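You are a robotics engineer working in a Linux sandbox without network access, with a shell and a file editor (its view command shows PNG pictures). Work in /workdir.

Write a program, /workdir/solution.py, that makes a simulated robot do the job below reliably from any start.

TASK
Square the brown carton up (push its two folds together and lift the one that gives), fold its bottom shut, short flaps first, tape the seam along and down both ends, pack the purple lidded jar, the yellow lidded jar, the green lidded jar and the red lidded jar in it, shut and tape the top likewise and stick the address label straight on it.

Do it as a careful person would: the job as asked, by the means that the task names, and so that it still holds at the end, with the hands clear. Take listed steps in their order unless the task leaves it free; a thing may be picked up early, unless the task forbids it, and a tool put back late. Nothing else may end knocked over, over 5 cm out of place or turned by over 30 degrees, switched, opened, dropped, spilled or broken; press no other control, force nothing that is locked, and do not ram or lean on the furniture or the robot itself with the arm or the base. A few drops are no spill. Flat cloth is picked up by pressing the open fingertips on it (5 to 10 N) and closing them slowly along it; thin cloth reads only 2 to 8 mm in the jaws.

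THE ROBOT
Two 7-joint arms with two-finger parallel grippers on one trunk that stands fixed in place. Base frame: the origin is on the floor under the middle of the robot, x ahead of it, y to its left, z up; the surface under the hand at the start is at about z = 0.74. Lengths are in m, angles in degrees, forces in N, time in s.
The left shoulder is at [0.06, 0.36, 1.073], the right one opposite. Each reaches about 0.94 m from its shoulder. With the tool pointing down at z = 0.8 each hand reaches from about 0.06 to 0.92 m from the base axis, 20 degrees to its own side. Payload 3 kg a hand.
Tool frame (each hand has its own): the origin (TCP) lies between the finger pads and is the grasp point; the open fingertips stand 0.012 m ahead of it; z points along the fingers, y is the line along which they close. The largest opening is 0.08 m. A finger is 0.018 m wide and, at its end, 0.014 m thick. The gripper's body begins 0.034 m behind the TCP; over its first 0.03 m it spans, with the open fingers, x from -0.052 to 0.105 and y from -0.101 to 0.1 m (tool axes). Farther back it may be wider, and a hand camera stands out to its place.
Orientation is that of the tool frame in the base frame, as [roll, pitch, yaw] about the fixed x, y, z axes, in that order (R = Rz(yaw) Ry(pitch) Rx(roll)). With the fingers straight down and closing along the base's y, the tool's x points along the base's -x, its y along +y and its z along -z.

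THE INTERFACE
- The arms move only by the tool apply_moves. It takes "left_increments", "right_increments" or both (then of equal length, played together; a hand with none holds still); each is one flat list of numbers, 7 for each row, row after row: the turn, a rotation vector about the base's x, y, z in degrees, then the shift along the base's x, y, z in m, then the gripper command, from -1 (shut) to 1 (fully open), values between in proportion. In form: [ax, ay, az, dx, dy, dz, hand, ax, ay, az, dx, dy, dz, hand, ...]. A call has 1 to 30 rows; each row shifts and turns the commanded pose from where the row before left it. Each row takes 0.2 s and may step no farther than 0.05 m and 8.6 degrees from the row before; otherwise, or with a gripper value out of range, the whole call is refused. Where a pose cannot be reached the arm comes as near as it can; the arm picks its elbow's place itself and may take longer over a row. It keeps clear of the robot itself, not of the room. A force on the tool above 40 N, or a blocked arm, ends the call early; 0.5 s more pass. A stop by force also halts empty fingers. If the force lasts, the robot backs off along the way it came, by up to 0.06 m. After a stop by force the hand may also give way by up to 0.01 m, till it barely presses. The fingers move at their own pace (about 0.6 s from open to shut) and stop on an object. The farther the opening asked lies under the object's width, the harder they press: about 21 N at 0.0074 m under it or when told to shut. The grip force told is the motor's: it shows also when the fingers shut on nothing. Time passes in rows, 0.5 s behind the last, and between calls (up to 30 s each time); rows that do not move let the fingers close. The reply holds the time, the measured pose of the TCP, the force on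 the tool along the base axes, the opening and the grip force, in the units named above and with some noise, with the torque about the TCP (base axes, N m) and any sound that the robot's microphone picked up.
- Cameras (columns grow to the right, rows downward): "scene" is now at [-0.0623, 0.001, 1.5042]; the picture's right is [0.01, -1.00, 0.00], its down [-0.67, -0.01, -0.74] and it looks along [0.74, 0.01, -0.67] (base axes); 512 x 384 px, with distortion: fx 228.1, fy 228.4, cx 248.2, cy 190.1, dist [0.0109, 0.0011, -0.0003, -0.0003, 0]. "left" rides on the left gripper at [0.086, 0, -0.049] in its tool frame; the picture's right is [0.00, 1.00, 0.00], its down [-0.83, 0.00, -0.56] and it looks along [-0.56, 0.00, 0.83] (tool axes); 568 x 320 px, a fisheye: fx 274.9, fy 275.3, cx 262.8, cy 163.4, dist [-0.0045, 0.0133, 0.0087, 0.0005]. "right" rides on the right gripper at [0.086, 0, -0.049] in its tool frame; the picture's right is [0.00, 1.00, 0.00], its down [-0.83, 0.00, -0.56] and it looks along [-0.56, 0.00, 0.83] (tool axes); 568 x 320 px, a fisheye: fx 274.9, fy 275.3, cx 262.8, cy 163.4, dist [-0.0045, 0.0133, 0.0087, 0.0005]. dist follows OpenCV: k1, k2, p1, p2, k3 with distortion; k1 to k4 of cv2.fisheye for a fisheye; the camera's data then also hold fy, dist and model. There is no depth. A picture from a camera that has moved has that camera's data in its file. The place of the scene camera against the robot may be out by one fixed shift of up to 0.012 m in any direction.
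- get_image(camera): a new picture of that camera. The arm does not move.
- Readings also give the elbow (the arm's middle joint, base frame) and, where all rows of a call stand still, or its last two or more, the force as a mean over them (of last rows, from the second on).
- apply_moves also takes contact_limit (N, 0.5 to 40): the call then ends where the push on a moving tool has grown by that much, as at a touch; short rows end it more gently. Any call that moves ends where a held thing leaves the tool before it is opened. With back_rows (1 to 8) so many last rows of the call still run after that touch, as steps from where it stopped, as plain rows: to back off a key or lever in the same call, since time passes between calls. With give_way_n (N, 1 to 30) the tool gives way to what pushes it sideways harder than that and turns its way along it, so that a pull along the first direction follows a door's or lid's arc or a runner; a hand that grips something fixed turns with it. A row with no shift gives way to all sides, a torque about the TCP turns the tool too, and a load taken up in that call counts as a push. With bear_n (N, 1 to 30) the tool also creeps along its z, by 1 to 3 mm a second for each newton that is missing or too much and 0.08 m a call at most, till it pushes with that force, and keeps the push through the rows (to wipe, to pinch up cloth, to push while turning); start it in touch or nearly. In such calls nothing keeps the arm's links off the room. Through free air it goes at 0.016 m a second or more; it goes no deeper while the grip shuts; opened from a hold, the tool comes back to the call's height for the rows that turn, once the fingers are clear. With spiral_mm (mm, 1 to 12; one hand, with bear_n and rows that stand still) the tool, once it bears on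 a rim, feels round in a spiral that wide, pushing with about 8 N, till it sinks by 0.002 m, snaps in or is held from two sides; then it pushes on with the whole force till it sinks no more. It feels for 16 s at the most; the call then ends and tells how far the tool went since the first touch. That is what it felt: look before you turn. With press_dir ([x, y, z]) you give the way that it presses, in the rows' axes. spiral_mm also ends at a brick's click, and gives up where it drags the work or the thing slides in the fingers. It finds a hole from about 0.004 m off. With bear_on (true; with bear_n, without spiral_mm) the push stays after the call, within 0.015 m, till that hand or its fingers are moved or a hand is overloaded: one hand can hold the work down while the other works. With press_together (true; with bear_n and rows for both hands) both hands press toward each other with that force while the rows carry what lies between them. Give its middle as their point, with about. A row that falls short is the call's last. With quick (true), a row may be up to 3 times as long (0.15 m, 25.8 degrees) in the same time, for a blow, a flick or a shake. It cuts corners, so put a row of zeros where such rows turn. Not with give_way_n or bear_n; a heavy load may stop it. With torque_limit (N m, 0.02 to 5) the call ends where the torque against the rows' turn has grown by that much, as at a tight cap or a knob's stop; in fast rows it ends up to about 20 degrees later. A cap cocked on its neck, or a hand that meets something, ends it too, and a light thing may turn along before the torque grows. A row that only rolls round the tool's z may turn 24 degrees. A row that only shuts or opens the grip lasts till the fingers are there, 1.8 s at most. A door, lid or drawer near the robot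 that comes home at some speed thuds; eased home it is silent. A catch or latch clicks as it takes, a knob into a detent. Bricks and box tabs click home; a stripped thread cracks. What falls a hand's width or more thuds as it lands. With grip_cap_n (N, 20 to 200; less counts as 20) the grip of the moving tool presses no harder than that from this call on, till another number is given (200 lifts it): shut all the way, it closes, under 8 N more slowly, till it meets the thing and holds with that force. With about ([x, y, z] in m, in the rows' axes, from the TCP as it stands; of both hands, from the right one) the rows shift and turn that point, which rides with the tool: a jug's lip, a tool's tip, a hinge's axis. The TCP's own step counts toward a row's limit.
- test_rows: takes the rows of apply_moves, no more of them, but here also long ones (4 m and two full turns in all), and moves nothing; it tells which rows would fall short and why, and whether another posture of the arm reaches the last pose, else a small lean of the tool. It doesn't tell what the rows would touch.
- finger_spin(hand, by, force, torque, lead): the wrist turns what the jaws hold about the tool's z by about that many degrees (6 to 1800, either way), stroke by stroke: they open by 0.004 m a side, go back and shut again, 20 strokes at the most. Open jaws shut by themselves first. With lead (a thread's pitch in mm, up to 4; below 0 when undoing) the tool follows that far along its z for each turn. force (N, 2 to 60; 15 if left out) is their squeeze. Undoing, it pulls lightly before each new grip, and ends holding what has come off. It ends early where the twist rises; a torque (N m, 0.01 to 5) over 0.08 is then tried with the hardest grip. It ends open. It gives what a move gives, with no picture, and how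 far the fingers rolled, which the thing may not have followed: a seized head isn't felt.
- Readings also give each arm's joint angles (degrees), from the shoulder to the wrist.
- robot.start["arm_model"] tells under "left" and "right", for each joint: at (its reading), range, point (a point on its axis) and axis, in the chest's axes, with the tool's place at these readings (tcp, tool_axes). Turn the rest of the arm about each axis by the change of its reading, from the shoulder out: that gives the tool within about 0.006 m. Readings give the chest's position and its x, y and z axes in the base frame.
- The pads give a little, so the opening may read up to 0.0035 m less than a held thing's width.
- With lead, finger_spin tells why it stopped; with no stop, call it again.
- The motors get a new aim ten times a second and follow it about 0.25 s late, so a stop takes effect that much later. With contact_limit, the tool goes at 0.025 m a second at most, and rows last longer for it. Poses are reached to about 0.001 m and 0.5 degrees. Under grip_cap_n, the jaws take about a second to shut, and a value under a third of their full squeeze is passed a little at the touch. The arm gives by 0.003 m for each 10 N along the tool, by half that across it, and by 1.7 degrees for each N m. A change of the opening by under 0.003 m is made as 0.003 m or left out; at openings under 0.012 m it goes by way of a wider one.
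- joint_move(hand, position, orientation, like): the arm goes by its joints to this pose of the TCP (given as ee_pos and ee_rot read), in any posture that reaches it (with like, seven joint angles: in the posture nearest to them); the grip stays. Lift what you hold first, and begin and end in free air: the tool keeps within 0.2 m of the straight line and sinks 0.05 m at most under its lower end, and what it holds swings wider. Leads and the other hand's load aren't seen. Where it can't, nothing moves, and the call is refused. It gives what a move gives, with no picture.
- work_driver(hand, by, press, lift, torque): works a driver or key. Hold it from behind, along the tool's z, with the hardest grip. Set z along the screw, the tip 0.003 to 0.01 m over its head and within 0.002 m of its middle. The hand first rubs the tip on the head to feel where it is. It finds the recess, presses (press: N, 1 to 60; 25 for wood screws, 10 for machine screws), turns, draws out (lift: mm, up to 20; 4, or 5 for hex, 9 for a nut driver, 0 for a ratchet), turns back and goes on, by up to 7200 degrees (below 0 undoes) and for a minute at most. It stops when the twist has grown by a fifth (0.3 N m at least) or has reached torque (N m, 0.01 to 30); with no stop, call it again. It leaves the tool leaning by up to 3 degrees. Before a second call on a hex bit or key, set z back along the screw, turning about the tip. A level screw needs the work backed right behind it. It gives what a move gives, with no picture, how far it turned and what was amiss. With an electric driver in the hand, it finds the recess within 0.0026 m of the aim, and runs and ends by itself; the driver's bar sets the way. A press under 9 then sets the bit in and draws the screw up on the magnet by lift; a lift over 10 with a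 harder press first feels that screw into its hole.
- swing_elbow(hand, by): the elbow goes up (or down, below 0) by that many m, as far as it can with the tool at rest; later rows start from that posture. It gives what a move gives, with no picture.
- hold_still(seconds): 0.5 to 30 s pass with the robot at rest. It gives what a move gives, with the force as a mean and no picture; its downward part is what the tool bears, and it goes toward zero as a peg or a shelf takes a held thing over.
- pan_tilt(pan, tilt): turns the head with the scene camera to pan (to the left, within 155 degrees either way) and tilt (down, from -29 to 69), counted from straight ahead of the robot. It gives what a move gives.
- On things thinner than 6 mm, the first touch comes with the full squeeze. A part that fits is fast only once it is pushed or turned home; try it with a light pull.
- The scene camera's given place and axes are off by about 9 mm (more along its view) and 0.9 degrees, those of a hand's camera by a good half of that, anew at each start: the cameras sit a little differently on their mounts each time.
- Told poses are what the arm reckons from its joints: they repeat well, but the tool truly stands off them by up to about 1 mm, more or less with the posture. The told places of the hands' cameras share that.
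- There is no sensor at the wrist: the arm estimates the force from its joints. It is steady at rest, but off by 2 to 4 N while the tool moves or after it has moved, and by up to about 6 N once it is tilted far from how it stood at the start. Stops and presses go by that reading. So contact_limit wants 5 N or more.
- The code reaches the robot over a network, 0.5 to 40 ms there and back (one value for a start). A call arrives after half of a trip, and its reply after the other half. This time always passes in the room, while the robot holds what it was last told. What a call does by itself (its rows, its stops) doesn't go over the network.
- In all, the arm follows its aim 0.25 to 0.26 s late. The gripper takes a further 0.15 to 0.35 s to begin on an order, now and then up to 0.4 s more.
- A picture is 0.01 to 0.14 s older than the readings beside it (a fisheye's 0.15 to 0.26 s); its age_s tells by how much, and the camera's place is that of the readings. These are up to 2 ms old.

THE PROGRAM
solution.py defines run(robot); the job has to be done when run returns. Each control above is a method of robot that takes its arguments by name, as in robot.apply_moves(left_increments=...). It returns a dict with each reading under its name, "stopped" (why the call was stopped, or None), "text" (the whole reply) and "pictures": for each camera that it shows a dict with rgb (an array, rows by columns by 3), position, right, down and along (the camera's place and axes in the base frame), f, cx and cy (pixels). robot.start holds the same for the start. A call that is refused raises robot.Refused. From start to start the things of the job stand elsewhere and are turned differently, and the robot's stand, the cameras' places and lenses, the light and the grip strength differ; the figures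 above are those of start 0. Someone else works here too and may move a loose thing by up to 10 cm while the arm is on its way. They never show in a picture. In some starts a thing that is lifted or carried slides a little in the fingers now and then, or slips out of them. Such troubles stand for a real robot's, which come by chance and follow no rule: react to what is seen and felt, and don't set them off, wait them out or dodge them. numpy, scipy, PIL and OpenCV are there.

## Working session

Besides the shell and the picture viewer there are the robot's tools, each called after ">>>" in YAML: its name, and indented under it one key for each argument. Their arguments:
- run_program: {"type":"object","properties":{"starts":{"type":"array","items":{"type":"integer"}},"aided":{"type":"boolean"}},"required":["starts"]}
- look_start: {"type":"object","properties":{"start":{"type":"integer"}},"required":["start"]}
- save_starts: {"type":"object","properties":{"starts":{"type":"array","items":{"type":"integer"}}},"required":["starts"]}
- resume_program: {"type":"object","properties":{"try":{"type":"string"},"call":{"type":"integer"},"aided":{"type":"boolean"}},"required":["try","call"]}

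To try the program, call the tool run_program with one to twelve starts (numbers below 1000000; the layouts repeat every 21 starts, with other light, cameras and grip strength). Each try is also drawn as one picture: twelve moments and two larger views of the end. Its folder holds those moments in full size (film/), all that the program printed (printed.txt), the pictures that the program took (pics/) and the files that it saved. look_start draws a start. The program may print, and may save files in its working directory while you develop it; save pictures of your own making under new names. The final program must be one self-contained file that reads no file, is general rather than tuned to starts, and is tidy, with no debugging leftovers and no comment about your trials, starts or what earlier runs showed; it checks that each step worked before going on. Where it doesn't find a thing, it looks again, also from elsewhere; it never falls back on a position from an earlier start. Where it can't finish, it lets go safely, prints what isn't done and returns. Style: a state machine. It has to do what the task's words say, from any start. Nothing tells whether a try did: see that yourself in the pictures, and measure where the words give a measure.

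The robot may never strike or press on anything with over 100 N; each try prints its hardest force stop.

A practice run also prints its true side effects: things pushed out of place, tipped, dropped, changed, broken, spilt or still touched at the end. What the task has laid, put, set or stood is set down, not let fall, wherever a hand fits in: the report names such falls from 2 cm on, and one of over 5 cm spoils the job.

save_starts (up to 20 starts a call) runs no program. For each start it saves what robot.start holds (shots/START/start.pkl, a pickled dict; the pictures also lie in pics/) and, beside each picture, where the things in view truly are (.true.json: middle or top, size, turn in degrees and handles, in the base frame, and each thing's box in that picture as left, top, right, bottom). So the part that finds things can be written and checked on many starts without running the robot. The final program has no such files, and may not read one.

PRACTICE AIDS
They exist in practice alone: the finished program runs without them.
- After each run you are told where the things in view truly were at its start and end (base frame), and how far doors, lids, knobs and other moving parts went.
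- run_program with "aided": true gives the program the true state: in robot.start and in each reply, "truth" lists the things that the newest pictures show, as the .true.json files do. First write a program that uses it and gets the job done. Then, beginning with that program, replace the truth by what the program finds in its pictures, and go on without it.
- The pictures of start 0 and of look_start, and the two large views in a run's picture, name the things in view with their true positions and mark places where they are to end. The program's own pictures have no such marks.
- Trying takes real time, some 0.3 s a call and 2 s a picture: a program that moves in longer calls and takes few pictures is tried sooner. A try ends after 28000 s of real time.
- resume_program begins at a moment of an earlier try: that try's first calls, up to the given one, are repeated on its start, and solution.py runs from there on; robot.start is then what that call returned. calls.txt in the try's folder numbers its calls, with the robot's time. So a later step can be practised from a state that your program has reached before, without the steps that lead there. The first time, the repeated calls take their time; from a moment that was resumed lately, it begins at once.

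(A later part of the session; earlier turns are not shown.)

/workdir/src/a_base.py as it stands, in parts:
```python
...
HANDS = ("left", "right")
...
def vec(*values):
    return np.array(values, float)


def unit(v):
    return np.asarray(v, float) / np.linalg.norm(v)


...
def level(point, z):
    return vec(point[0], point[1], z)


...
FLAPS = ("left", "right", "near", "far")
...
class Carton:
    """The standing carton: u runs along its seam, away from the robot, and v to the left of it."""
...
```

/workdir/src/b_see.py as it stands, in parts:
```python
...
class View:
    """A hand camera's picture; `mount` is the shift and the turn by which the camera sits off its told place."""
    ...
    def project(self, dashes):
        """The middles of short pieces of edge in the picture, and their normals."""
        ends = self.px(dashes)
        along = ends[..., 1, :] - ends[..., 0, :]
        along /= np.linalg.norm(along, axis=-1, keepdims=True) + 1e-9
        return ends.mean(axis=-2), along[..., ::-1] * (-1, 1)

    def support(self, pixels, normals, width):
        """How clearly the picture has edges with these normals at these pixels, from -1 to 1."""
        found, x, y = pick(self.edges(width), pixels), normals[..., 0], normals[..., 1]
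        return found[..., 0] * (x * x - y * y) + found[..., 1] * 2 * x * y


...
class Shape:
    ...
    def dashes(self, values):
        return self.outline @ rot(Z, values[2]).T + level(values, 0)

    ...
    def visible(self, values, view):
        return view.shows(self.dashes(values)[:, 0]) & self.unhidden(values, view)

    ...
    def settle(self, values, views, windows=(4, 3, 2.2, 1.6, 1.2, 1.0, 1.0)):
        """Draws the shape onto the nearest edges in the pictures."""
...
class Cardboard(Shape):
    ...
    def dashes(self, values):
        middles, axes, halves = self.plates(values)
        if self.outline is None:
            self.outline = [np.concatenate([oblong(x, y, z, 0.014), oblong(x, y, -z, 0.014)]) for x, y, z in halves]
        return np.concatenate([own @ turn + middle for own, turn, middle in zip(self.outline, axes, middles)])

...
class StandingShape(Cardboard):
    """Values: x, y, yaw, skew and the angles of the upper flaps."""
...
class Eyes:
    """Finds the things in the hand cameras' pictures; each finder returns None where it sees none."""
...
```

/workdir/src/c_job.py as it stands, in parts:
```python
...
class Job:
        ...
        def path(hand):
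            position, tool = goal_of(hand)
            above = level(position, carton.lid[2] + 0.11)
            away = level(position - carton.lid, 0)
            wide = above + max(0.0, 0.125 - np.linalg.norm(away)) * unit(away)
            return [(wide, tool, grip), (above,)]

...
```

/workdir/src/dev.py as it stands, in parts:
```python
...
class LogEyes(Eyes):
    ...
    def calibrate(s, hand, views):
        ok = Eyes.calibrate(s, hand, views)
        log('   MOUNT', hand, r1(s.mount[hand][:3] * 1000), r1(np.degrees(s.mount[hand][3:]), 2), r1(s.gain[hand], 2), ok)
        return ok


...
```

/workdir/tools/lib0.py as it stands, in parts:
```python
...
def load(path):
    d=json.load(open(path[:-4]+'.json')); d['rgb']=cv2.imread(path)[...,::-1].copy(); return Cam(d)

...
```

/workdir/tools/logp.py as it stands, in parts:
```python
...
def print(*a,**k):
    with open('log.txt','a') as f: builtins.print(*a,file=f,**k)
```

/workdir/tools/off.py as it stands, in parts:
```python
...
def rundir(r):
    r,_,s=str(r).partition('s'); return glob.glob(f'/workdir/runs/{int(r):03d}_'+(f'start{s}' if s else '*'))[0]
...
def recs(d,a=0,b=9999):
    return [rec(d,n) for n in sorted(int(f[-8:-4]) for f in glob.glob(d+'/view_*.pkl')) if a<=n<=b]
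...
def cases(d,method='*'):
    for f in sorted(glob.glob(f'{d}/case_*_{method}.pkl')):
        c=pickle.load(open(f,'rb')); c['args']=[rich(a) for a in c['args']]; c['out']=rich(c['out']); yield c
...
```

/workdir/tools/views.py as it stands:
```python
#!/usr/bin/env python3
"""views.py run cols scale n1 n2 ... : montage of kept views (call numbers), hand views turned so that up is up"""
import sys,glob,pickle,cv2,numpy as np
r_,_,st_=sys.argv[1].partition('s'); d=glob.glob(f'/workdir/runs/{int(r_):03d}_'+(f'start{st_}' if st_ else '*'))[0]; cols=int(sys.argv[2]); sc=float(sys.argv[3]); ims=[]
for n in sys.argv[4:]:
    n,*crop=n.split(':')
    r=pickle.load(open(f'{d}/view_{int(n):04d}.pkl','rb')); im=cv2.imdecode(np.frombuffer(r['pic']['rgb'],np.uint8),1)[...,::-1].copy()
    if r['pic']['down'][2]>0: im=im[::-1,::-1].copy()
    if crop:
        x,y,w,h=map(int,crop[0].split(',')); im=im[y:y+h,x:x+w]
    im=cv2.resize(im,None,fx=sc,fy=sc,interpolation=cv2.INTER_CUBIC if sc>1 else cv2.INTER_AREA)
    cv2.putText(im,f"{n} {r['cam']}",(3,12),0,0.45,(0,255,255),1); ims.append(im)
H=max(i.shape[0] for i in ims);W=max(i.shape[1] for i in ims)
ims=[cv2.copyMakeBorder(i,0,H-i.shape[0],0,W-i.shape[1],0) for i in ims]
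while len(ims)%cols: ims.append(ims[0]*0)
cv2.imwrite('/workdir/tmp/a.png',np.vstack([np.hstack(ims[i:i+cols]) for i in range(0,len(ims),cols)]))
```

>>> run_program:
  starts: [4,5]
  aided: true

```text
start 4: the program ran to its end; ended at 221 s after 145 calls; force stops 1, the hardest at 56 N; side effects: none; picture: runs/059_start4/film.png
truly, at the start (base frame, m): purple lidded jar middle [0.756, 0.294, 0.782], turned -98.0 degrees; brown carton inside top [0.667, 0.041, 0.813], turned -99.0 degrees; yellow lidded jar middle [0.756, 0.204, 0.782], turned -80.0 degrees; green lidded jar middle [0.842, 0.293, 0.782], turned -85.0 degrees; red lidded jar middle [0.842, 0.203, 0.782], turned -102.0 degrees; address label middle [0.828, -0.273, 0.815], turned -88.0 degrees; brown carton back bottom flap middle [0.604, -0.091, 0.751], turned to 0.0 degrees (shut 90.0, open 0.0); brown carton back wall middle [0.69, -0.104, 0.751], turned to 178.0 degrees (shut 90.0, open 0.0); brown carton back top flap middle [0.775, -0.118, 0.751], turned to 0.0 degrees (shut 90.0, open 0.0); brown carton front bottom flap middle [0.626, 0.047, 0.742], turned to 0.0 degrees (shut 90.0, open 0.0); brown carton left bottom flap middle [0.634, 0.071, 0.748], turned to 0.0 degrees (shut 90.0, open 0.0); brown carton left wall middle [0.715, 0.059, 0.748], turned to 2.0 degrees (shut 90.0, open 0.0); label feeder middle [0.854, -0.272, 0.777], turned -88.0 degrees; brown carton front top flap middle [0.797, 0.02, 0.742], turned to 0.0 degrees (shut 90.0, open 0.0); brown carton left top flap middle [0.797, 0.046, 0.748], turned to 0.0 degrees (shut 90.0, open 0.0); red tape gun middle [0.75, -0.452, 0.769], turned 12.0 degrees
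truly, at the end (base frame, m): brown carton middle [0.647, -0.145, 0.861], turned -7.0 degrees; purple lidded jar middle [0.756, 0.294, 0.782], turned -98.0 degrees; brown carton inside top [0.656, -0.074, 0.906], turned -7.0 degrees; yellow lidded jar middle [0.756, 0.204, 0.782], turned -80.0 degrees; green lidded jar middle [0.842, 0.293, 0.782], turned -85.0 degrees; red lidded jar middle [0.842, 0.203, 0.782], turned -102.0 degrees; address label middle [0.828, -0.273, 0.815], turned -88.0 degrees; brown carton right bottom flap middle [0.759, -0.088, 0.944], turned to -1.3 degrees (shut 90.0, open 0.0); brown carton right wall middle [0.759, -0.088, 0.861], turned to 84.4 degrees (shut 90.0, open 0.0); brown carton back bottom flap middle [0.682, 0.023, 0.934], turned to -52.1 degrees (shut 90.0, open 0.0); brown carton front bottom flap middle [0.643, -0.173, 0.934], turned to -51.6 degrees (shut 90.0, open 0.0); brown carton back wall middle [0.679, -0.005, 0.861], turned to 95.6 degrees (shut 90.0, open 0.0); brown carton left bottom flap middle [0.567, -0.062, 0.944], turned to 0.1 degrees (shut 90.0, open 0.0); brown carton right top flap middle [0.759, -0.088, 0.779], turned to -0.0 degrees (shut 90.0, open 0.0); brown carton left wall middle [0.567, -0.062, 0.861], turned to 84.4 degrees (shut 90.0, open 0.0); brown carton back top flap middle [0.679, -0.005, 0.775], turned to 0.4 degrees (shut 90.0, open 0.0)
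truly, parts that move: brown carton back bottom flap turns from 90 (shut) to 0 (open) degrees: 0 at the start, -89.2 to 0 on the way, -52.1 at the end; brown carton back wall turns from 90 (shut) to 0 (open) degrees: 178 at the start, 46.8 to 178 on the way, 95.6 at the end; brown carton back top flap turns from 90 (shut) to 0 (open) degrees: 0 at the start, -0.2 to 0.6 on the way, 0.4 at the end; brown carton front bottom flap turns from 90 (shut) to 0 (open) degrees: 0 at the start, -88.4 to 0.1 on the way, -51.6 at the end; brown carton left bottom flap turns from 90 (shut) to 0 (open) degrees: 0 at the start, -0.2 to 0.1 on the way, 0.1 at the end; brown carton left wall turns from 90 (shut) to 0 (open) degrees: 2 at the start, 2 to 89.3 on the way, 84.4 at the end; brown carton front top flap turns from 90 (shut) to 0 (open) degrees: 0 at the start, 0 to 0.6 on the way, 0.2 at the end; brown carton left top flap turns from 90 (shut) to 0 (open) degrees: 0 at the start, 0 to 0 on the way, 0 at the end
Setback in splay_long: stopped in row 7 (left hand): the force on the tool passed its limit at 56 N (the readings are from after the stop); the commanded pose is now the measured one
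Setback in fold_short: the right hand fell short of its aim
Setback in recover: the right hand fell short of its aim
Setback in recover: the right hand fell short of its aim
Setback in recover: the right hand fell short of its aim
Setback in recover: the right hand fell short of its aim
Setback in recover: the right hand fell short of its aim
Not done: shutting and taping the bottom; packing the purple jar; packing the yellow jar; packing the green jar; packing the red jar; shutting and taping the top; sticking the label on
Setback in give_up: the right hand fell short of its aim

start 5: the program ran to its end; ended at 938 s after 485 calls; force stops 0; side effects: none; picture: runs/059_start5/film.png
truly, at the start (base frame, m): brown carton middle [0.723, 0.013, 0.742], turned -83.0 degrees; purple lidded jar middle [0.765, 0.3, 0.782], turned -103.0 degrees; brown carton inside top [0.679, 0.008, 0.813], turned -83.0 degrees; yellow lidded jar middle [0.757, 0.21, 0.782], turned -85.0 degrees; green lidded jar middle [0.851, 0.292, 0.782], turned -90.0 degrees; red lidded jar middle [0.842, 0.202, 0.782], turned -107.0 degrees; address label middle [0.834, -0.285, 0.815], turned -82.0 degrees; brown carton back bottom flap middle [0.655, -0.136, 0.751], turned to 0.0 degrees (shut 90.0, open 0.0); brown carton back wall middle [0.74, -0.126, 0.751], turned to 178.0 degrees (shut 90.0, open 0.0); brown carton front bottom flap middle [0.638, 0.003, 0.742], turned to 0.0 degrees (shut 90.0, open 0.0); brown carton left bottom flap middle [0.639, 0.028, 0.748], turned to 0.0 degrees (shut 90.0, open 0.0); brown carton back top flap middle [0.826, -0.115, 0.751], turned to 0.0 degrees (shut 90.0, open 0.0); label feeder middle [0.859, -0.282, 0.777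], turned -82.0 degrees; red tape gun middle [0.745, -0.425, 0.769], turned 10.0 degrees; brown carton left wall middle [0.72, 0.038, 0.748], turned to 2.0 degrees (shut 90.0, open 0.0); brown carton front top flap middle [0.809, 0.024, 0.742], turned to 0.0 degrees (shut 90.0, open 0.0)
truly, at the end (base frame, m): brown carton middle [0.631, -0.151, 0.792], turned 171.0 degrees; address label middle [0.635, -0.096, 0.845], turned -99.0 degrees; brown carton front top flap middle [0.637, -0.115, 0.843], turned to 90.3 degrees (shut 90.0, open 0.0); brown carton right top flap middle [0.579, -0.069, 0.839], turned to 89.9 degrees (shut 90.0, open 0.0); brown carton right wall middle [0.543, -0.065, 0.792], turned to 87.5 degrees (shut 90.0, open 0.0); brown carton left top flap middle [0.699, -0.089, 0.839], turned to 89.9 degrees (shut 90.0, open 0.0); brown carton back top flap middle [0.641, -0.043, 0.843], turned to 90.2 degrees (shut 90.0, open 0.0); brown carton left wall middle [0.735, -0.093, 0.792], turned to 87.5 degrees (shut 90.0, open 0.0); red tape gun middle [0.751, -0.429, 0.769], turned 8.0 degrees; brown carton back wall middle [0.647, -0.008, 0.792], turned to 92.5 degrees (shut 90.0, open 0.0); parcel board middle [0.804, 0.251, 0.745], turned -95.0 degrees
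truly, parts that move: brown carton back bottom flap turns from 90 (shut) to 0 (open) degrees: 0 at the start, -87.8 to 90.4 on the way, 90 at the end; brown carton back wall turns from 90 (shut) to 0 (open) degrees: 178 at the start, 47.1 to 178 on the way, 92.5 at the end; brown carton front bottom flap turns from 90 (shut) to 0 (open) degrees: 0 at the start, -89.8 to 90.4 on the way, 90 at the end; brown carton left bottom flap turns from 90 (shut) to 0 (open) degrees: 0 at the start, 0 to 102.4 on the way, 89.7 at the end; brown carton back top flap turns from 90 (shut) to 0 (open) degrees: 0 at the start, -117.6 to 90.3 on the way, 90.2 at the end; brown carton left wall turns from 90 (shut) to 0 (open) degrees: 2 at the start, 2 to 89.3 on the way, 87.5 at the end; brown carton front top flap turns from 90 (shut) to 0 (open) degrees: 0 at the start, -118.3 to 90.4 on the way, 90.3 at the end; brown carton right bottom flap turns from 90 (shut) to 0 (open) degrees: -0 at the start, -0 to 102.4 on the way, 89.7 at the end
```

```bash
cd /workdir; sed -n '/== upend/,$p' runs/059_start4/log.txt | cut -c1-250 | head -60; grep -E "^   [A-Z]" runs/059_start5/log.txt | cut -c1-130 | grep -v "JAR.*81[01]" | head -60
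```

```text
== upend (after call 70)
71 t141 upend:968 |L [570,-14,1009] F[1.0,1.1,-0.1] g3.4
72 t144 upend:972 |L [655,-148,986] F[-0.3,1.9,-0.1] g3.4
73 t146 upend:973 |L [654,-149,972] F[-0.5,2.0,0.1] g3.4
74 t147 upend:974 |L [654,-148,971] F[-0.5,1.1,0.7] g28.3
== take_stock (after call 74)
75 t151 find:836 |L [628,18,1054] F[0.5,0.5,2.3] g79.9 |R [608,-163,1051] F[-0.4,0.9,0.4] g79.9
   CARTON [653,-76] yaw -5.7 skew -6.2 [92,1,-1,-2] score [[0.46]] ERR [0.7,0.3,-0.1]
== splay_long (after call 78)
79 t156 over_flaps:996 |L [655,-59,1024] F[-0.1,1.9,-0.1] g0.0 |R [648,-134,1021] F[0.1,-0.2,-1.1] g0.0 NEAR [hands l.box-box 2]
80 t158 over_flaps:997 |L [656,-60,946] F[-0.5,-0.6,2.2] g2.4 |R [648,-133,980] F[0.0,-0.3,-0.9] g0.0 STOP stopped in row 7 (left hand): the force on the tool passed its limit at 56 N (the readings are from after the stop); the commanded pose is now 
SETBACK splay_long stopped in row 7 (left hand): the force on the tool passed its limit at 56 N (the readings are from after the stop); the commanded pose is now the measured one
   TRUTH {'purple lidded jar': ([0.756, 0.294, 0.782], -98.0, 0), 'yellow lidded jar': ([0.756, 0.204, 0.782], -80.0, 0), 'green lidded jar': ([0.842, 0.293, 0.782], -85.0, 0), 'red lidded jar': ([0.842, 0.203, 0.782], -102.0, 0), 'address label': ([
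== recover (after call 83)
84 t160 withdraw:797 |L [657,-58,947] F[-0.7,1.5,4.2] g13.9 |R [649,-133,980] F[-0.3,-0.2,-1.5] g12.0 NEAR [hands r.box-box 10]
85 t161 withdraw:801 |L [662,-46,1050] F[-0.3,2.2,0.7] g13.9 NEAR [hands l.box-box 13]
86 t163 withdraw:801 |R [648,-147,1049] F[0.2,0.6,-1.4] g12.0
87 t165 withdraw:803 |L [520,300,1050] F[-0.5,0.0,0.8] g13.9
88 t168 withdraw:803 |R [520,-300,1050] F[-0.3,1.1,0.5] g12.0
== take_stock (after call 88)
89 t172 find:836 |L [632,16,1053] F[-0.4,1.8,-1.0] g79.9 |R [614,-163,1054] F[-1.3,-0.9,0.3] g79.9
   CARTON [664,-75] yaw -7.0 skew -6.3 [2,0,-1,-2] score [[0.48]] ERR [0.3,0.5,-0.2]
== splay_long (after call 92)
93 t176 over_flaps:996 |L [670,-21,1024] F[-1.7,3.0,-0.5] g0.0 |R [656,-131,1023] F[-0.5,-0.5,2.1] g0.0
94 t177 over_flaps:997 |L [670,-21,969] F[-0.3,0.4,-0.4] g0.0 |R [657,-131,969] F[-0.7,-0.1,1.4] g0.0
95 t178 press_flaps:982 |L [671,2,968] F[-2.4,-5.6,1.8] g0.0 |R [653,-152,968] F[0.8,6.9,0.3] g0.0
96 t179 press_flaps:982 |L [675,23,962] F[-1.5,-2.8,4.7] g0.0 |R [651,-174,961] F[-0.3,5.4,3.3] g0.0
97 t180 press_flaps:982 |L [677,39,945] F[-0.4,-4.0,2.6] g0.0 |R [649,-189,944] F[0.1,5.3,4.2] g0.0
98 t181 press_flaps:982 |L [678,46,928] F[-1.6,-2.2,4.3] g0.0 |R [648,-197,928] F[-1.0,3.9,4.9] g0.0
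99 t182 press_flaps:982 |L [678,46,927] F[-1.3,-1.9,4.0] g0.0 |R [648,-197,928] F[-0.8,3.4,4.6] g0.0
100 t191 bend_out:1005 |L [678,47,927] F[-1.2,-1.5,3.7] g0.0 |R [648,-197,928] F[-0.6,3.3,4.5] g0.0
101 t192 press_flaps:982 |L [675,25,959] F[0.1,1.1,0.3] g0.0 |R [650,-175,959] F[-1.0,-0.2,-1.0] g0.0
== take_stock (after call 101)
102 t194 find:836 |L [644,18,1053] F[0.3,1.7,-1.0] g79.4 |R [622,-160,1053] F[-1.6,0.8,1.1] g79.4
   CARTON [663,-75] yaw -7.4 skew -5.6 [-52,-51,-1,-3] score [[0.48]] ERR [-0.3,-0.1,0.4]
== fold_short (after call 105)
106 t200 over_flaps:996 |L [538,-60,1023] F[-0.7,0.3,0.3] g60.5 |R [781,-93,1024] F[-0.2,0.4,0.9] g60.5 >> right hand out of reach, approached as far as the arm can: row 13 (row 13: the arm is stretched; short by 0.005 m and 2.0 degrees)
SETBACK fold_short the right hand fell short of its aim
   TRUTH {'purple lidded jar': ([0.756, 0.294, 0.782], -98.0, 0), 'yellow lidded jar': ([0.756, 0.204, 0.782], -80.0, 0), 'green lidded jar': ([0.842, 0.293, 0.782], -85.0, 0), 'red lidded jar': ([0.842, 0.203, 0.782], -102.0, 0), 'address label': ([
== recover (after call 109)
110 t202 withdraw:797 |L [538,-60,1023] F[-0.7,0.3,0.3] g72.5 |R [782,-93,1024] F[-0.2,0.4,0.8] g72.5
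111 t203 withdraw:801 |L [523,-58,1060] F[0.5,0.3,1.8] g72.5
112 t204 withdraw:801 |R [781,-94,1029] F[-0.8,0.6,-0.4] g72.5 >> right hand out of reach, approached as far as the arm can: row 1 (row 1: the arm is stretched; short by 0.015 m and 0.0 degrees)
SETBACK recover the right hand fell short of its aim
   TRUTH {'purple lidded jar': ([0.756, 0.294, 0.782], -98.0, 0), 'yellow lidded jar': ([0.756, 0.204, 0.782], -80.0, 0), 'green lidded jar': ([0.842, 0.293, 0.782], -85.0, 0), 'red lidded jar': ([0.842, 0.203, 0.782], -102.0, 0), 'address label': ([
== recover (after call 115)
116 t206 withdraw:797 |L [523,-58,1060] F[0.8,0.9,0.6] g79.9 |R [781,-94,1028] F[-0.9,0.5,-0.4] g79.9
117 t207 withdraw:801 |L [508,-56,1097] F[0.6,1.3,1.4] g79.9
118 t208 withdraw:801 |R [780,-94,1033] F[0.0,0.5,0.1] g79.9 >> right hand out of reach, approached as far as the arm can: row 1 (row 1: the arm is stretched; short by 0.016 m and 0.0 degrees)
SETBACK recover the right hand fell short of its aim
   TRUTH {'purple lidded jar': ([0.756, 0.294, 0.782], -98.0, 0), 'yellow lidded jar': ([0.756, 0.204, 0.782], -80.0, 0), 'green lidded jar': ([0.842, 0.293, 0.782], -85.0, 0), 'red lidded jar': ([0.842, 0.203, 0.782], -102.0, 0), 'address label': ([
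== recover (after call 121)
122 t209 withdraw:797 |L [508,-56,1097] F[1.2,0.8,1.2] g79.9 |R [780,-94,1033] F[0.0,0.5,0.1] g79.9
123 t210 withdraw:801 |L [493,-54,1134] F[1.1,0.7,1.0] g79.9
124 t211 withdraw:801 |R [779,-94,1037] F[-0.6,0.9,0.4] g79.9 >> right hand out of reach, approached as far as the arm can: row 1 (row 1: the arm is stretched; short by 0.015 m and 0.0 degrees)
SETBACK recover the right hand fell short of its aim
   TRUTH {'purple lidded jar': ([0.756, 0.294, 0.782], -98.0, 0), 'yellow lidded jar': ([0.756, 0.204, 0.782], -80.0, 0), 'green lidded jar': ([0.842, 0.293, 0.782], -85.0, 0), 'red lidded jar': ([0.842, 0.203, 0.782], -102.0, 0), 'address label': ([
== recover (after call 127)
128 t212 withdraw:797 |L [493,-54,1134] F[0.5,0.3,1.1] g79.9 |R [779,-94,1037] F[-0.5,0.9,0.2] g79.9
129 t214 withdraw:801 |L [478,-52,1171] F[0.8,0.5,1.3] g79.9
   MOUNT left [2.0, 1.3, -3.4] [0.2, 0.01, -0.42] [1.02, 0.99, 0.98] True
   MOUNT right [-2.4, 2.1, 2.5] [0.07, 0.3, 0.16] [1.0, 1.0, 1.0] True
   FLAT [723,13] yaw 6.7 angle 2 score [[0.52]] ERR [0.1,0.1,-0.3]
   FLAT [651,-13] yaw -15.1 angle 3 score [[0.55],[0.55]] ERR [0.0,0.3,-0.1]
   FLAT [615,0] yaw -0.6 angle 3 score [[0.52]] ERR [-0.3,-0.2,0.4]
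   FLAT [614,-1] yaw -0.9 angle 23 score [[0.46]] ERR [-1.0,0.1,0.1]
   FLAT [616,-3] yaw -1.5 angle 92 score [[0.4]] ERR [0.9,-2.8,-0.5]
   CARTON [653,-78] yaw -5.5 skew -6.2 [2,0,-2,-2] score [[0.45]] ERR [0.2,0.2,0.1]
   CARTON [651,-80] yaw -6.0 skew -4.5 [-51,-52,0,-2] score [[0.48]] ERR [-0.1,0.0,0.3]
   CARTON [651,-80] yaw -5.3 skew -1.5 [-51,-52,62,60] score [[0.47]] ERR [-0.3,-0.2,0.0]
   CARTON [649,-92] yaw -5.4 skew -2.3 [52,52,54,56] score [[0.38]] ERR [-0.1,0.3,-0.1]
   GUN [745,-425] yaw 8.4 score [[0.76]] 
   GUN [745,-425] yaw 9.3 score [[0.72]] ERR [-0.4,-0.4,-0.7]
   GUN [745,-425] yaw 8.0 score [[0.76]] ERR [-0.2,0.1,-1.0]
   CARTON [652,-91] yaw -4.1 skew -2.2 [90,90,90,90] score [[0.45]] ERR [0.5,-0.2,0.0]
   TAPED 1.0 score [0.61] 
   TAPED 1.0 score [0.94] 
   TAPED 1.0 score [0.73] 
   CARTON [651,-91] yaw -4.2 skew -2.2 [90,90,90,90] score [[0.46]] ERR [0.4,-0.0,-0.1]
   CARTON [644,-75] yaw -3.7 skew 2.4 [2,2,0,-1] score [[0.49]] ERR [-0.2,-0.3,0.2]
   CARTON [643,-76] yaw -3.8 skew 2.3 [-70,-70,-1,-1] score [[0.53]] ERR [0.1,-0.2,0.0]
   CARTON [650,-80] yaw -6.6 skew 2.3 [-70,-70,-70,-59] score [[0.58]] ERR [-0.3,-0.1,-0.1]
   JAR purple [765,299,814] score [[0.84,0.67]] ERR [0.3,-1.0,0.0]
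   JAR purple [766,300,814] score [[0.77,0.36]] ERR [0.6,-0.3,0.0]
   CARTON [648,-81] yaw -7.4 skew 2.3 [-70,-70,-70,-59] score [[0.56]] ERR [-0.2,-0.4,-0.0]
   JAR yellow [757,210,814] score [[0.86,0.64]] ERR [0.2,0.2,0.0]
   JAR yellow [757,210,814] score [[0.86,0.33]] ERR [0.2,-0.0,0.0]
   CARTON [647,-80] yaw -7.2 skew 2.4 [-69,-70,-70,-59] score [[0.56]] ERR [-0.1,0.1,0.2]
   JAR green [850,292,814] score [[0.9,0.81]] ERR [-0.7,-0.5,0.0]
   JAR green [851,291,814] score [[0.8,0.39]] ERR [0.3,-0.6,0.0]
   CARTON [647,-80] yaw -7.1 skew 2.2 [-70,-71,-70,-60] score [[0.52]] ERR [-0.1,0.0,0.3]
   JAR red [842,203,814] score [[0.79,0.68]] ERR [-0.2,0.6,0.0]
   JAR red [843,202,814] score [[0.84,0.39]] ERR [0.7,-0.2,0.0]
   CARTON [647,-81] yaw -7.2 skew 2.3 [-70,-70,-70,-60] score [[0.52]] ERR [-0.2,-0.0,0.2]
   CARTON [642,-79] yaw -8.3 skew 2.3 [-69,-70,7,5] score [[0.47]] ERR [0.0,-0.0,0.3]
   CARTON [642,-79] yaw -8.3 skew 2.3 [-70,-70,48,57] score [[0.47]] ERR [-0.4,-0.1,0.2]
   CARTON [642,-79] yaw -8.5 skew 2.2 [36,41,55,50] score [[0.4]] ERR [-0.1,-0.5,0.1]
   GUN [745,-425] yaw 8.2 score [[0.78]] 
   GUN [745,-425] yaw 8.5 score [[0.74]] ERR [-0.5,0.1,-0.5]
   GUN [751,-429] yaw 7.3 score [[0.8]] ERR [0.4,-0.0,-0.7]
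   CARTON [644,-80] yaw -8.2 skew 2.5 [90,90,90,90] score [[0.47]] ERR [-0.2,-0.3,0.1]
   TAPED 1.0 score [0.6] 
   TAPED 1.0 score [0.98] 
   TAPED 1.0 score [0.79] 
   CARTON [644,-79] yaw -8.5 skew 2.4 [90,90,90,90] score [[0.46]] ERR [0.1,-0.1,-0.2]
   LABEL [833,-285] yaw 7.6 score [[0.74]] ERR [-1.4,-0.3,-0.4]
   LABEL [833,-285] yaw 7.6 score [[0.76]] ERR [-1.3,-0.2,-0.4]
   CARTON [639,-79] yaw -8.4 skew 2.4 [90,90,90,90] score [[0.44]] ERR [0.1,0.1,-0.1]
   LABEL [635,-96] yaw -8.6 score [[0.85]] ERR [-0.4,0.2,0.4]
```

```bash
cd /workdir; sed -n '/== size_up/,/== square_up/p' runs/059_start5/log.txt | cut -c1-200 | head -30;  sed -n '/== size_up/,/== square_up/p' runs/059_start4/log.txt | cut -c1-200 | grep FLAT
cat > tmp/v11.py <<'E'
import sys; sys.path.insert(0,'/workdir/tools')
import off; from off import *
import matplotlib
E
python3 -c "import matplotlib; print(matplotlib.__version__)"; python3 tools/views.py 59s4 2 1 77 78
```

```text
== size_up (after call 20)
21 t24 find:836 |L [683,80,969] F[-0.2,-0.3,-1.4] g80.0 |R [683,-179,970] F[1.8,-2.2,-2.2] g80.0
   FLAT [723,13] yaw 6.7 angle 2 score [[0.52]] ERR [0.1,0.1,-0.3]
== draw_near (after call 24)
25 t29 draw_near:900 |L [600,250,970] F[-0.8,0.4,-2.6] g80.0 |R [723,-72,775] F[2.4,-1.4,0.0] g80.0
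26 t30 draw_near:901 |R [724,-72,764] F[-0.7,-2.2,9.8] g80.0 T[-0.03,0.59,0.1]
27 t33 draw_near:902 |R [606,-84,764] F[6.5,0.4,9.4] g80.0 T[0.07,0.54,0.07]
== size_up (after call 27)
28 t36 find:836 |L [572,70,970] F[0.2,-0.6,-2.1] g80.0 |R [572,-190,970] F[3.6,0.5,-1.3] g80.0
   FLAT [651,-13] yaw -15.1 angle 3 score [[0.55],[0.55]] ERR [0.0,0.3,-0.1]
== draw_near (after call 31)
32 t47 draw_near:900 |L [601,249,970] F[-1.1,0.2,-2.1] g80.0 |R [620,-92,775] F[2.6,-1.1,-0.4] g80.0
33 t48 draw_near:901 |R [620,-92,764] F[-2.3,-3.5,10.9] g79.6
34 t50 draw_near:902 |R [606,-85,764] F[6.6,-2.2,8.9] g80.0
== size_up (after call 34)
35 t54 find:836 |L [573,69,970] F[-0.2,0.2,-1.2] g80.0 |R [572,-191,970] F[1.4,0.3,-0.2] g80.0
   FLAT [615,0] yaw -0.6 angle 3 score [[0.52]] ERR [-0.3,-0.2,0.4]
== square_up (after call 38)
== size_up (after call 55)
56 t86 find:836 |L [577,69,969] F[0.1,0.6,-0.4] g80.0 |R [571,-190,969] F[3.6,-1.6,-1.1] g80.0
   FLAT [614,-1] yaw -0.9 angle 23 score [[0.46]] ERR [-1.0,0.1,0.1]
== crease (after call 59)
60 t90 crease:944 |L [452,99,918] F[-1.3,-1.0,-1.9] g15.6 |R [558,-281,948] F[1.9,-0.7,-1.2] g80.0
61 t93 crease:945 |L [449,-13,772] F[-1.5,1.2,-2.1] g15.6
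62 t94 crease:946 |L [468,-14,742] F[-1.2,1.0,-1.0] g15.6
63 t95 crease:947 |L [509,-14,742] F[-3.1,2.0,-2.0] g15.6
64 t97 crease:948 |L [509,-14,742] F[-2.9,1.7,-1.4] g3.3
65 t98 crease:955 |R [588,-260,774] F[3.2,-0.8,-0.2] g0.0 T[-0.01,0.58,0.15]
66 t104 crease:956 |R [592,-37,836] F[2.2,-2.2,0.4] g0.0 T[-0.02,0.63,0.14]
67 t129 crease:957 |L [508,-13,742] F[-2.4,2.1,-1.5] g3.3 |R [592,-37,836] F[2.3,-1.5,-0.1] g0.0 T[-0.08,0.6,0.13]
   FLAT [712,34] yaw -8.8 angle 3 score [[0.51],[0.51]] ERR [0.7,-0.3,0.2]
   FLAT [636,-6] yaw -10.4 angle 3 score [[0.53],[0.53]] ERR [-0.9,0.0,-0.4]
   FLAT [617,0] yaw -1.2 angle 2 score [[0.52]] ERR [-0.4,0.2,-0.2]
   FLAT [616,0] yaw -1.0 angle 23 score [[0.47]] ERR [-0.2,0.2,-0.0]
   FLAT [617,-2] yaw -1.3 angle 91 score [[0.44]] ERR [0.8,-3.0,-0.3]Traceback (most recent call last):
  File "<string>", line 1, in <module>
    import matplotlib; print(matplotlib.__version__)
    ^^^^^^^^^^^^^^^^^
ModuleNotFoundError: No module named 'matplotlib'
```

```bash
cd /workdir; cat >> tools/off.py <<'E'
def true_carton(T,guess):
    walls=['brown carton','brown carton back wall','brown carton left wall','brown carton right wall']
    f,k,l,r=(vec(*T[n]['centre']) for n in walls); mid=(f+k+l+r)/4
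    u=unit(level(r-l,0)); u*=np.sign(u@guess.u); w=unit(level(k-f,0)); w*=np.sign(w@guess.v)
    yaw=math.degrees(math.atan2(u[1],u[0])); c=Carton(mid,yaw,guess.upright,math.degrees(math.atan2(w[1],w[0]))-90-yaw)
    for name,p in zip(('front','back','left','right'),(f,k,l,r)):
        key=('left' if (p-mid)@c.v>0 else 'right') if name in('front','back') else ('far' if (p-mid)@c.u>0 else 'near')
        c.flaps[key]=T.get(f"brown carton {name} {'top' if guess.upright else 'bottom'} flap",{}).get('now',np.nan)
    return c
_E={}
def eyes_of(r):
    f=f'/workdir/tmp/eyes_{r}.pkl'; E=Eyes(None)
    if os.path.exists(f): E.mount,E.gain=pickle.load(open(f,'rb')); return E
    R=recs(rundir(r),0,20)
    for h in HANDS: E.calibrate(h,[View(x['pic'],np.zeros(6)) for x in R if x['cam']==h])
    pickle.dump((E.mount,E.gain),open(f,'wb')); return E
def views_of(r,c):
    m,g=(c['mount'],c['gain']) if 'mount' in c else (eyes_of(r).mount,eyes_of(r).gain)
    return [View(x['pic'],m[x['cam']],g[x['cam']]) for x in recs(rundir(r),c['first'],c['last']) if x['cam']!='scene']
E
cat > tmp/v11.py <<'E'
import sys; sys.path.insert(0,'/workdir/tools')
import off; from off import *
from scipy.signal import find_peaks
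A=np.arange(-110,92,2.0); res={}
for r in ('58s2','59s4','59s5'):
  for c in cases(rundir(r),'carton'):
    t=c['out']
    if t.flaps['left']>85 and t.flaps['right']>85: continue
    if r=='59s4' and t.flaps['left']>85: t.flaps['left']=1.5
    views=views_of(r,c); S=StandingShape(t.upright); v=vec(*t.lid[:2],t.yaw,t.skew,*[t.flaps[k] for k in FLAPS]); v=S.settle(v,views)
    for i in range(4,8):
        if i>5 and v[4]>25: continue
        step=np.eye(8)[i]; moved=np.abs(S.dashes(v+step)-S.dashes(v)).max(axis=(1,2))>5e-4
        F=[]
        for a in A:
            w=v.copy(); w[i]=a; D=S.dashes(w)[moved]; vis=[S.visible(w,x)[moved] for x in views]
            F.append([np.concatenate([x.support(*x.project(D),wd)[m] for x,m in zip(views,vis)]) for wd in (2.5,4.0)])
        for name,f in dict(sq25=lambda f:f[0].sum()/math.sqrt(len(f[0])+10),sq4=lambda f:f[1].sum()/math.sqrt(len(f[1])+10),b25=lambda f:(f[0]-0.15).sum(),b4=lambda f:(f[1]-0.2).sum()).items():
            m=np.array([f(x) for x in F]); good=m[abs(A-v[i])<5].max(); k=np.argmax(np.where(abs(A-v[i])>16,m,-99))
            res.setdefault(name,[]).append((round(m[k]/good,2),r,c['first'],i,round(v[i]),int(A[k])))
for k,L in res.items(): print(k,len(L),np.median([l[0] for l in L]),[tuple(map(lambda x:x if isinstance(x,str) else float(x),l)) for l in sorted(L,reverse=True)[:7]])
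E
time python3 tmp/v11.py
```

```text
sq25 116 0.525 [(1.21, '59s4', 77.0, 4.0, 3.0, 90.0), (0.95, '58s2', 72.0, 4.0, 3.0, 88.0), (0.9, '59s4', 77.0, 5.0, 1.0, 88.0), (0.89, '58s2', 72.0, 5.0, 1.0, 86.0), (0.87, '59s4', 91.0, 4.0, 2.0, 90.0), (0.86, '59s5', 213.0, 4.0, 2.0, 90.0), (0.86, '58s2', 219.0, 5.0, 2.0, 86.0)]
sq4 116 0.595 [(1.03, '59s4', 77.0, 4.0, 3.0, 90.0), (1.0, '59s5', 90.0, 7.0, -2.0, 32.0), (0.98, '59s5', 239.0, 7.0, -60.0, 36.0), (0.92, '59s4', 77.0, 5.0, 1.0, 88.0), (0.9, '59s5', 226.0, 7.0, -1.0, 32.0), (0.9, '58s2', 72.0, 4.0, 3.0, 88.0), (0.88, '59s5', 262.0, 7.0, -59.0, 32.0)]
b25 116 0.385 [(1.19, '59s4', 77.0, 4.0, 3.0, 90.0), (0.87, '58s2', 72.0, 4.0, 3.0, 88.0), (0.81, '59s4', 77.0, 5.0, 1.0, 88.0), (0.79, '59s4', 91.0, 4.0, 2.0, 90.0), (0.79, '58s2', 72.0, 5.0, 1.0, 86.0), (0.77, '59s5', 239.0, 7.0, -60.0, 36.0), (0.76, '59s5', 213.0, 4.0, 2.0, 90.0)]
b4 116 0.435 [(1.05, '59s5', 239.0, 7.0, -60.0, 36.0), (1.01, '59s5', 90.0, 7.0, -2.0, 32.0), (0.97, '59s4', 77.0, 4.0, 3.0, 90.0), (0.9, '59s5', 262.0, 7.0, -59.0, 32.0), (0.88, '59s5', 331.0, 7.0, -60.0, 32.0), (0.88, '58s2', 343.0, 6.0, -69.0, 20.0), (0.85, '59s5', 226.0, 7.0, -1.0, 32.0)]
real	1m14.758s
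user	1m12.961s
sys	0m0.584s
```

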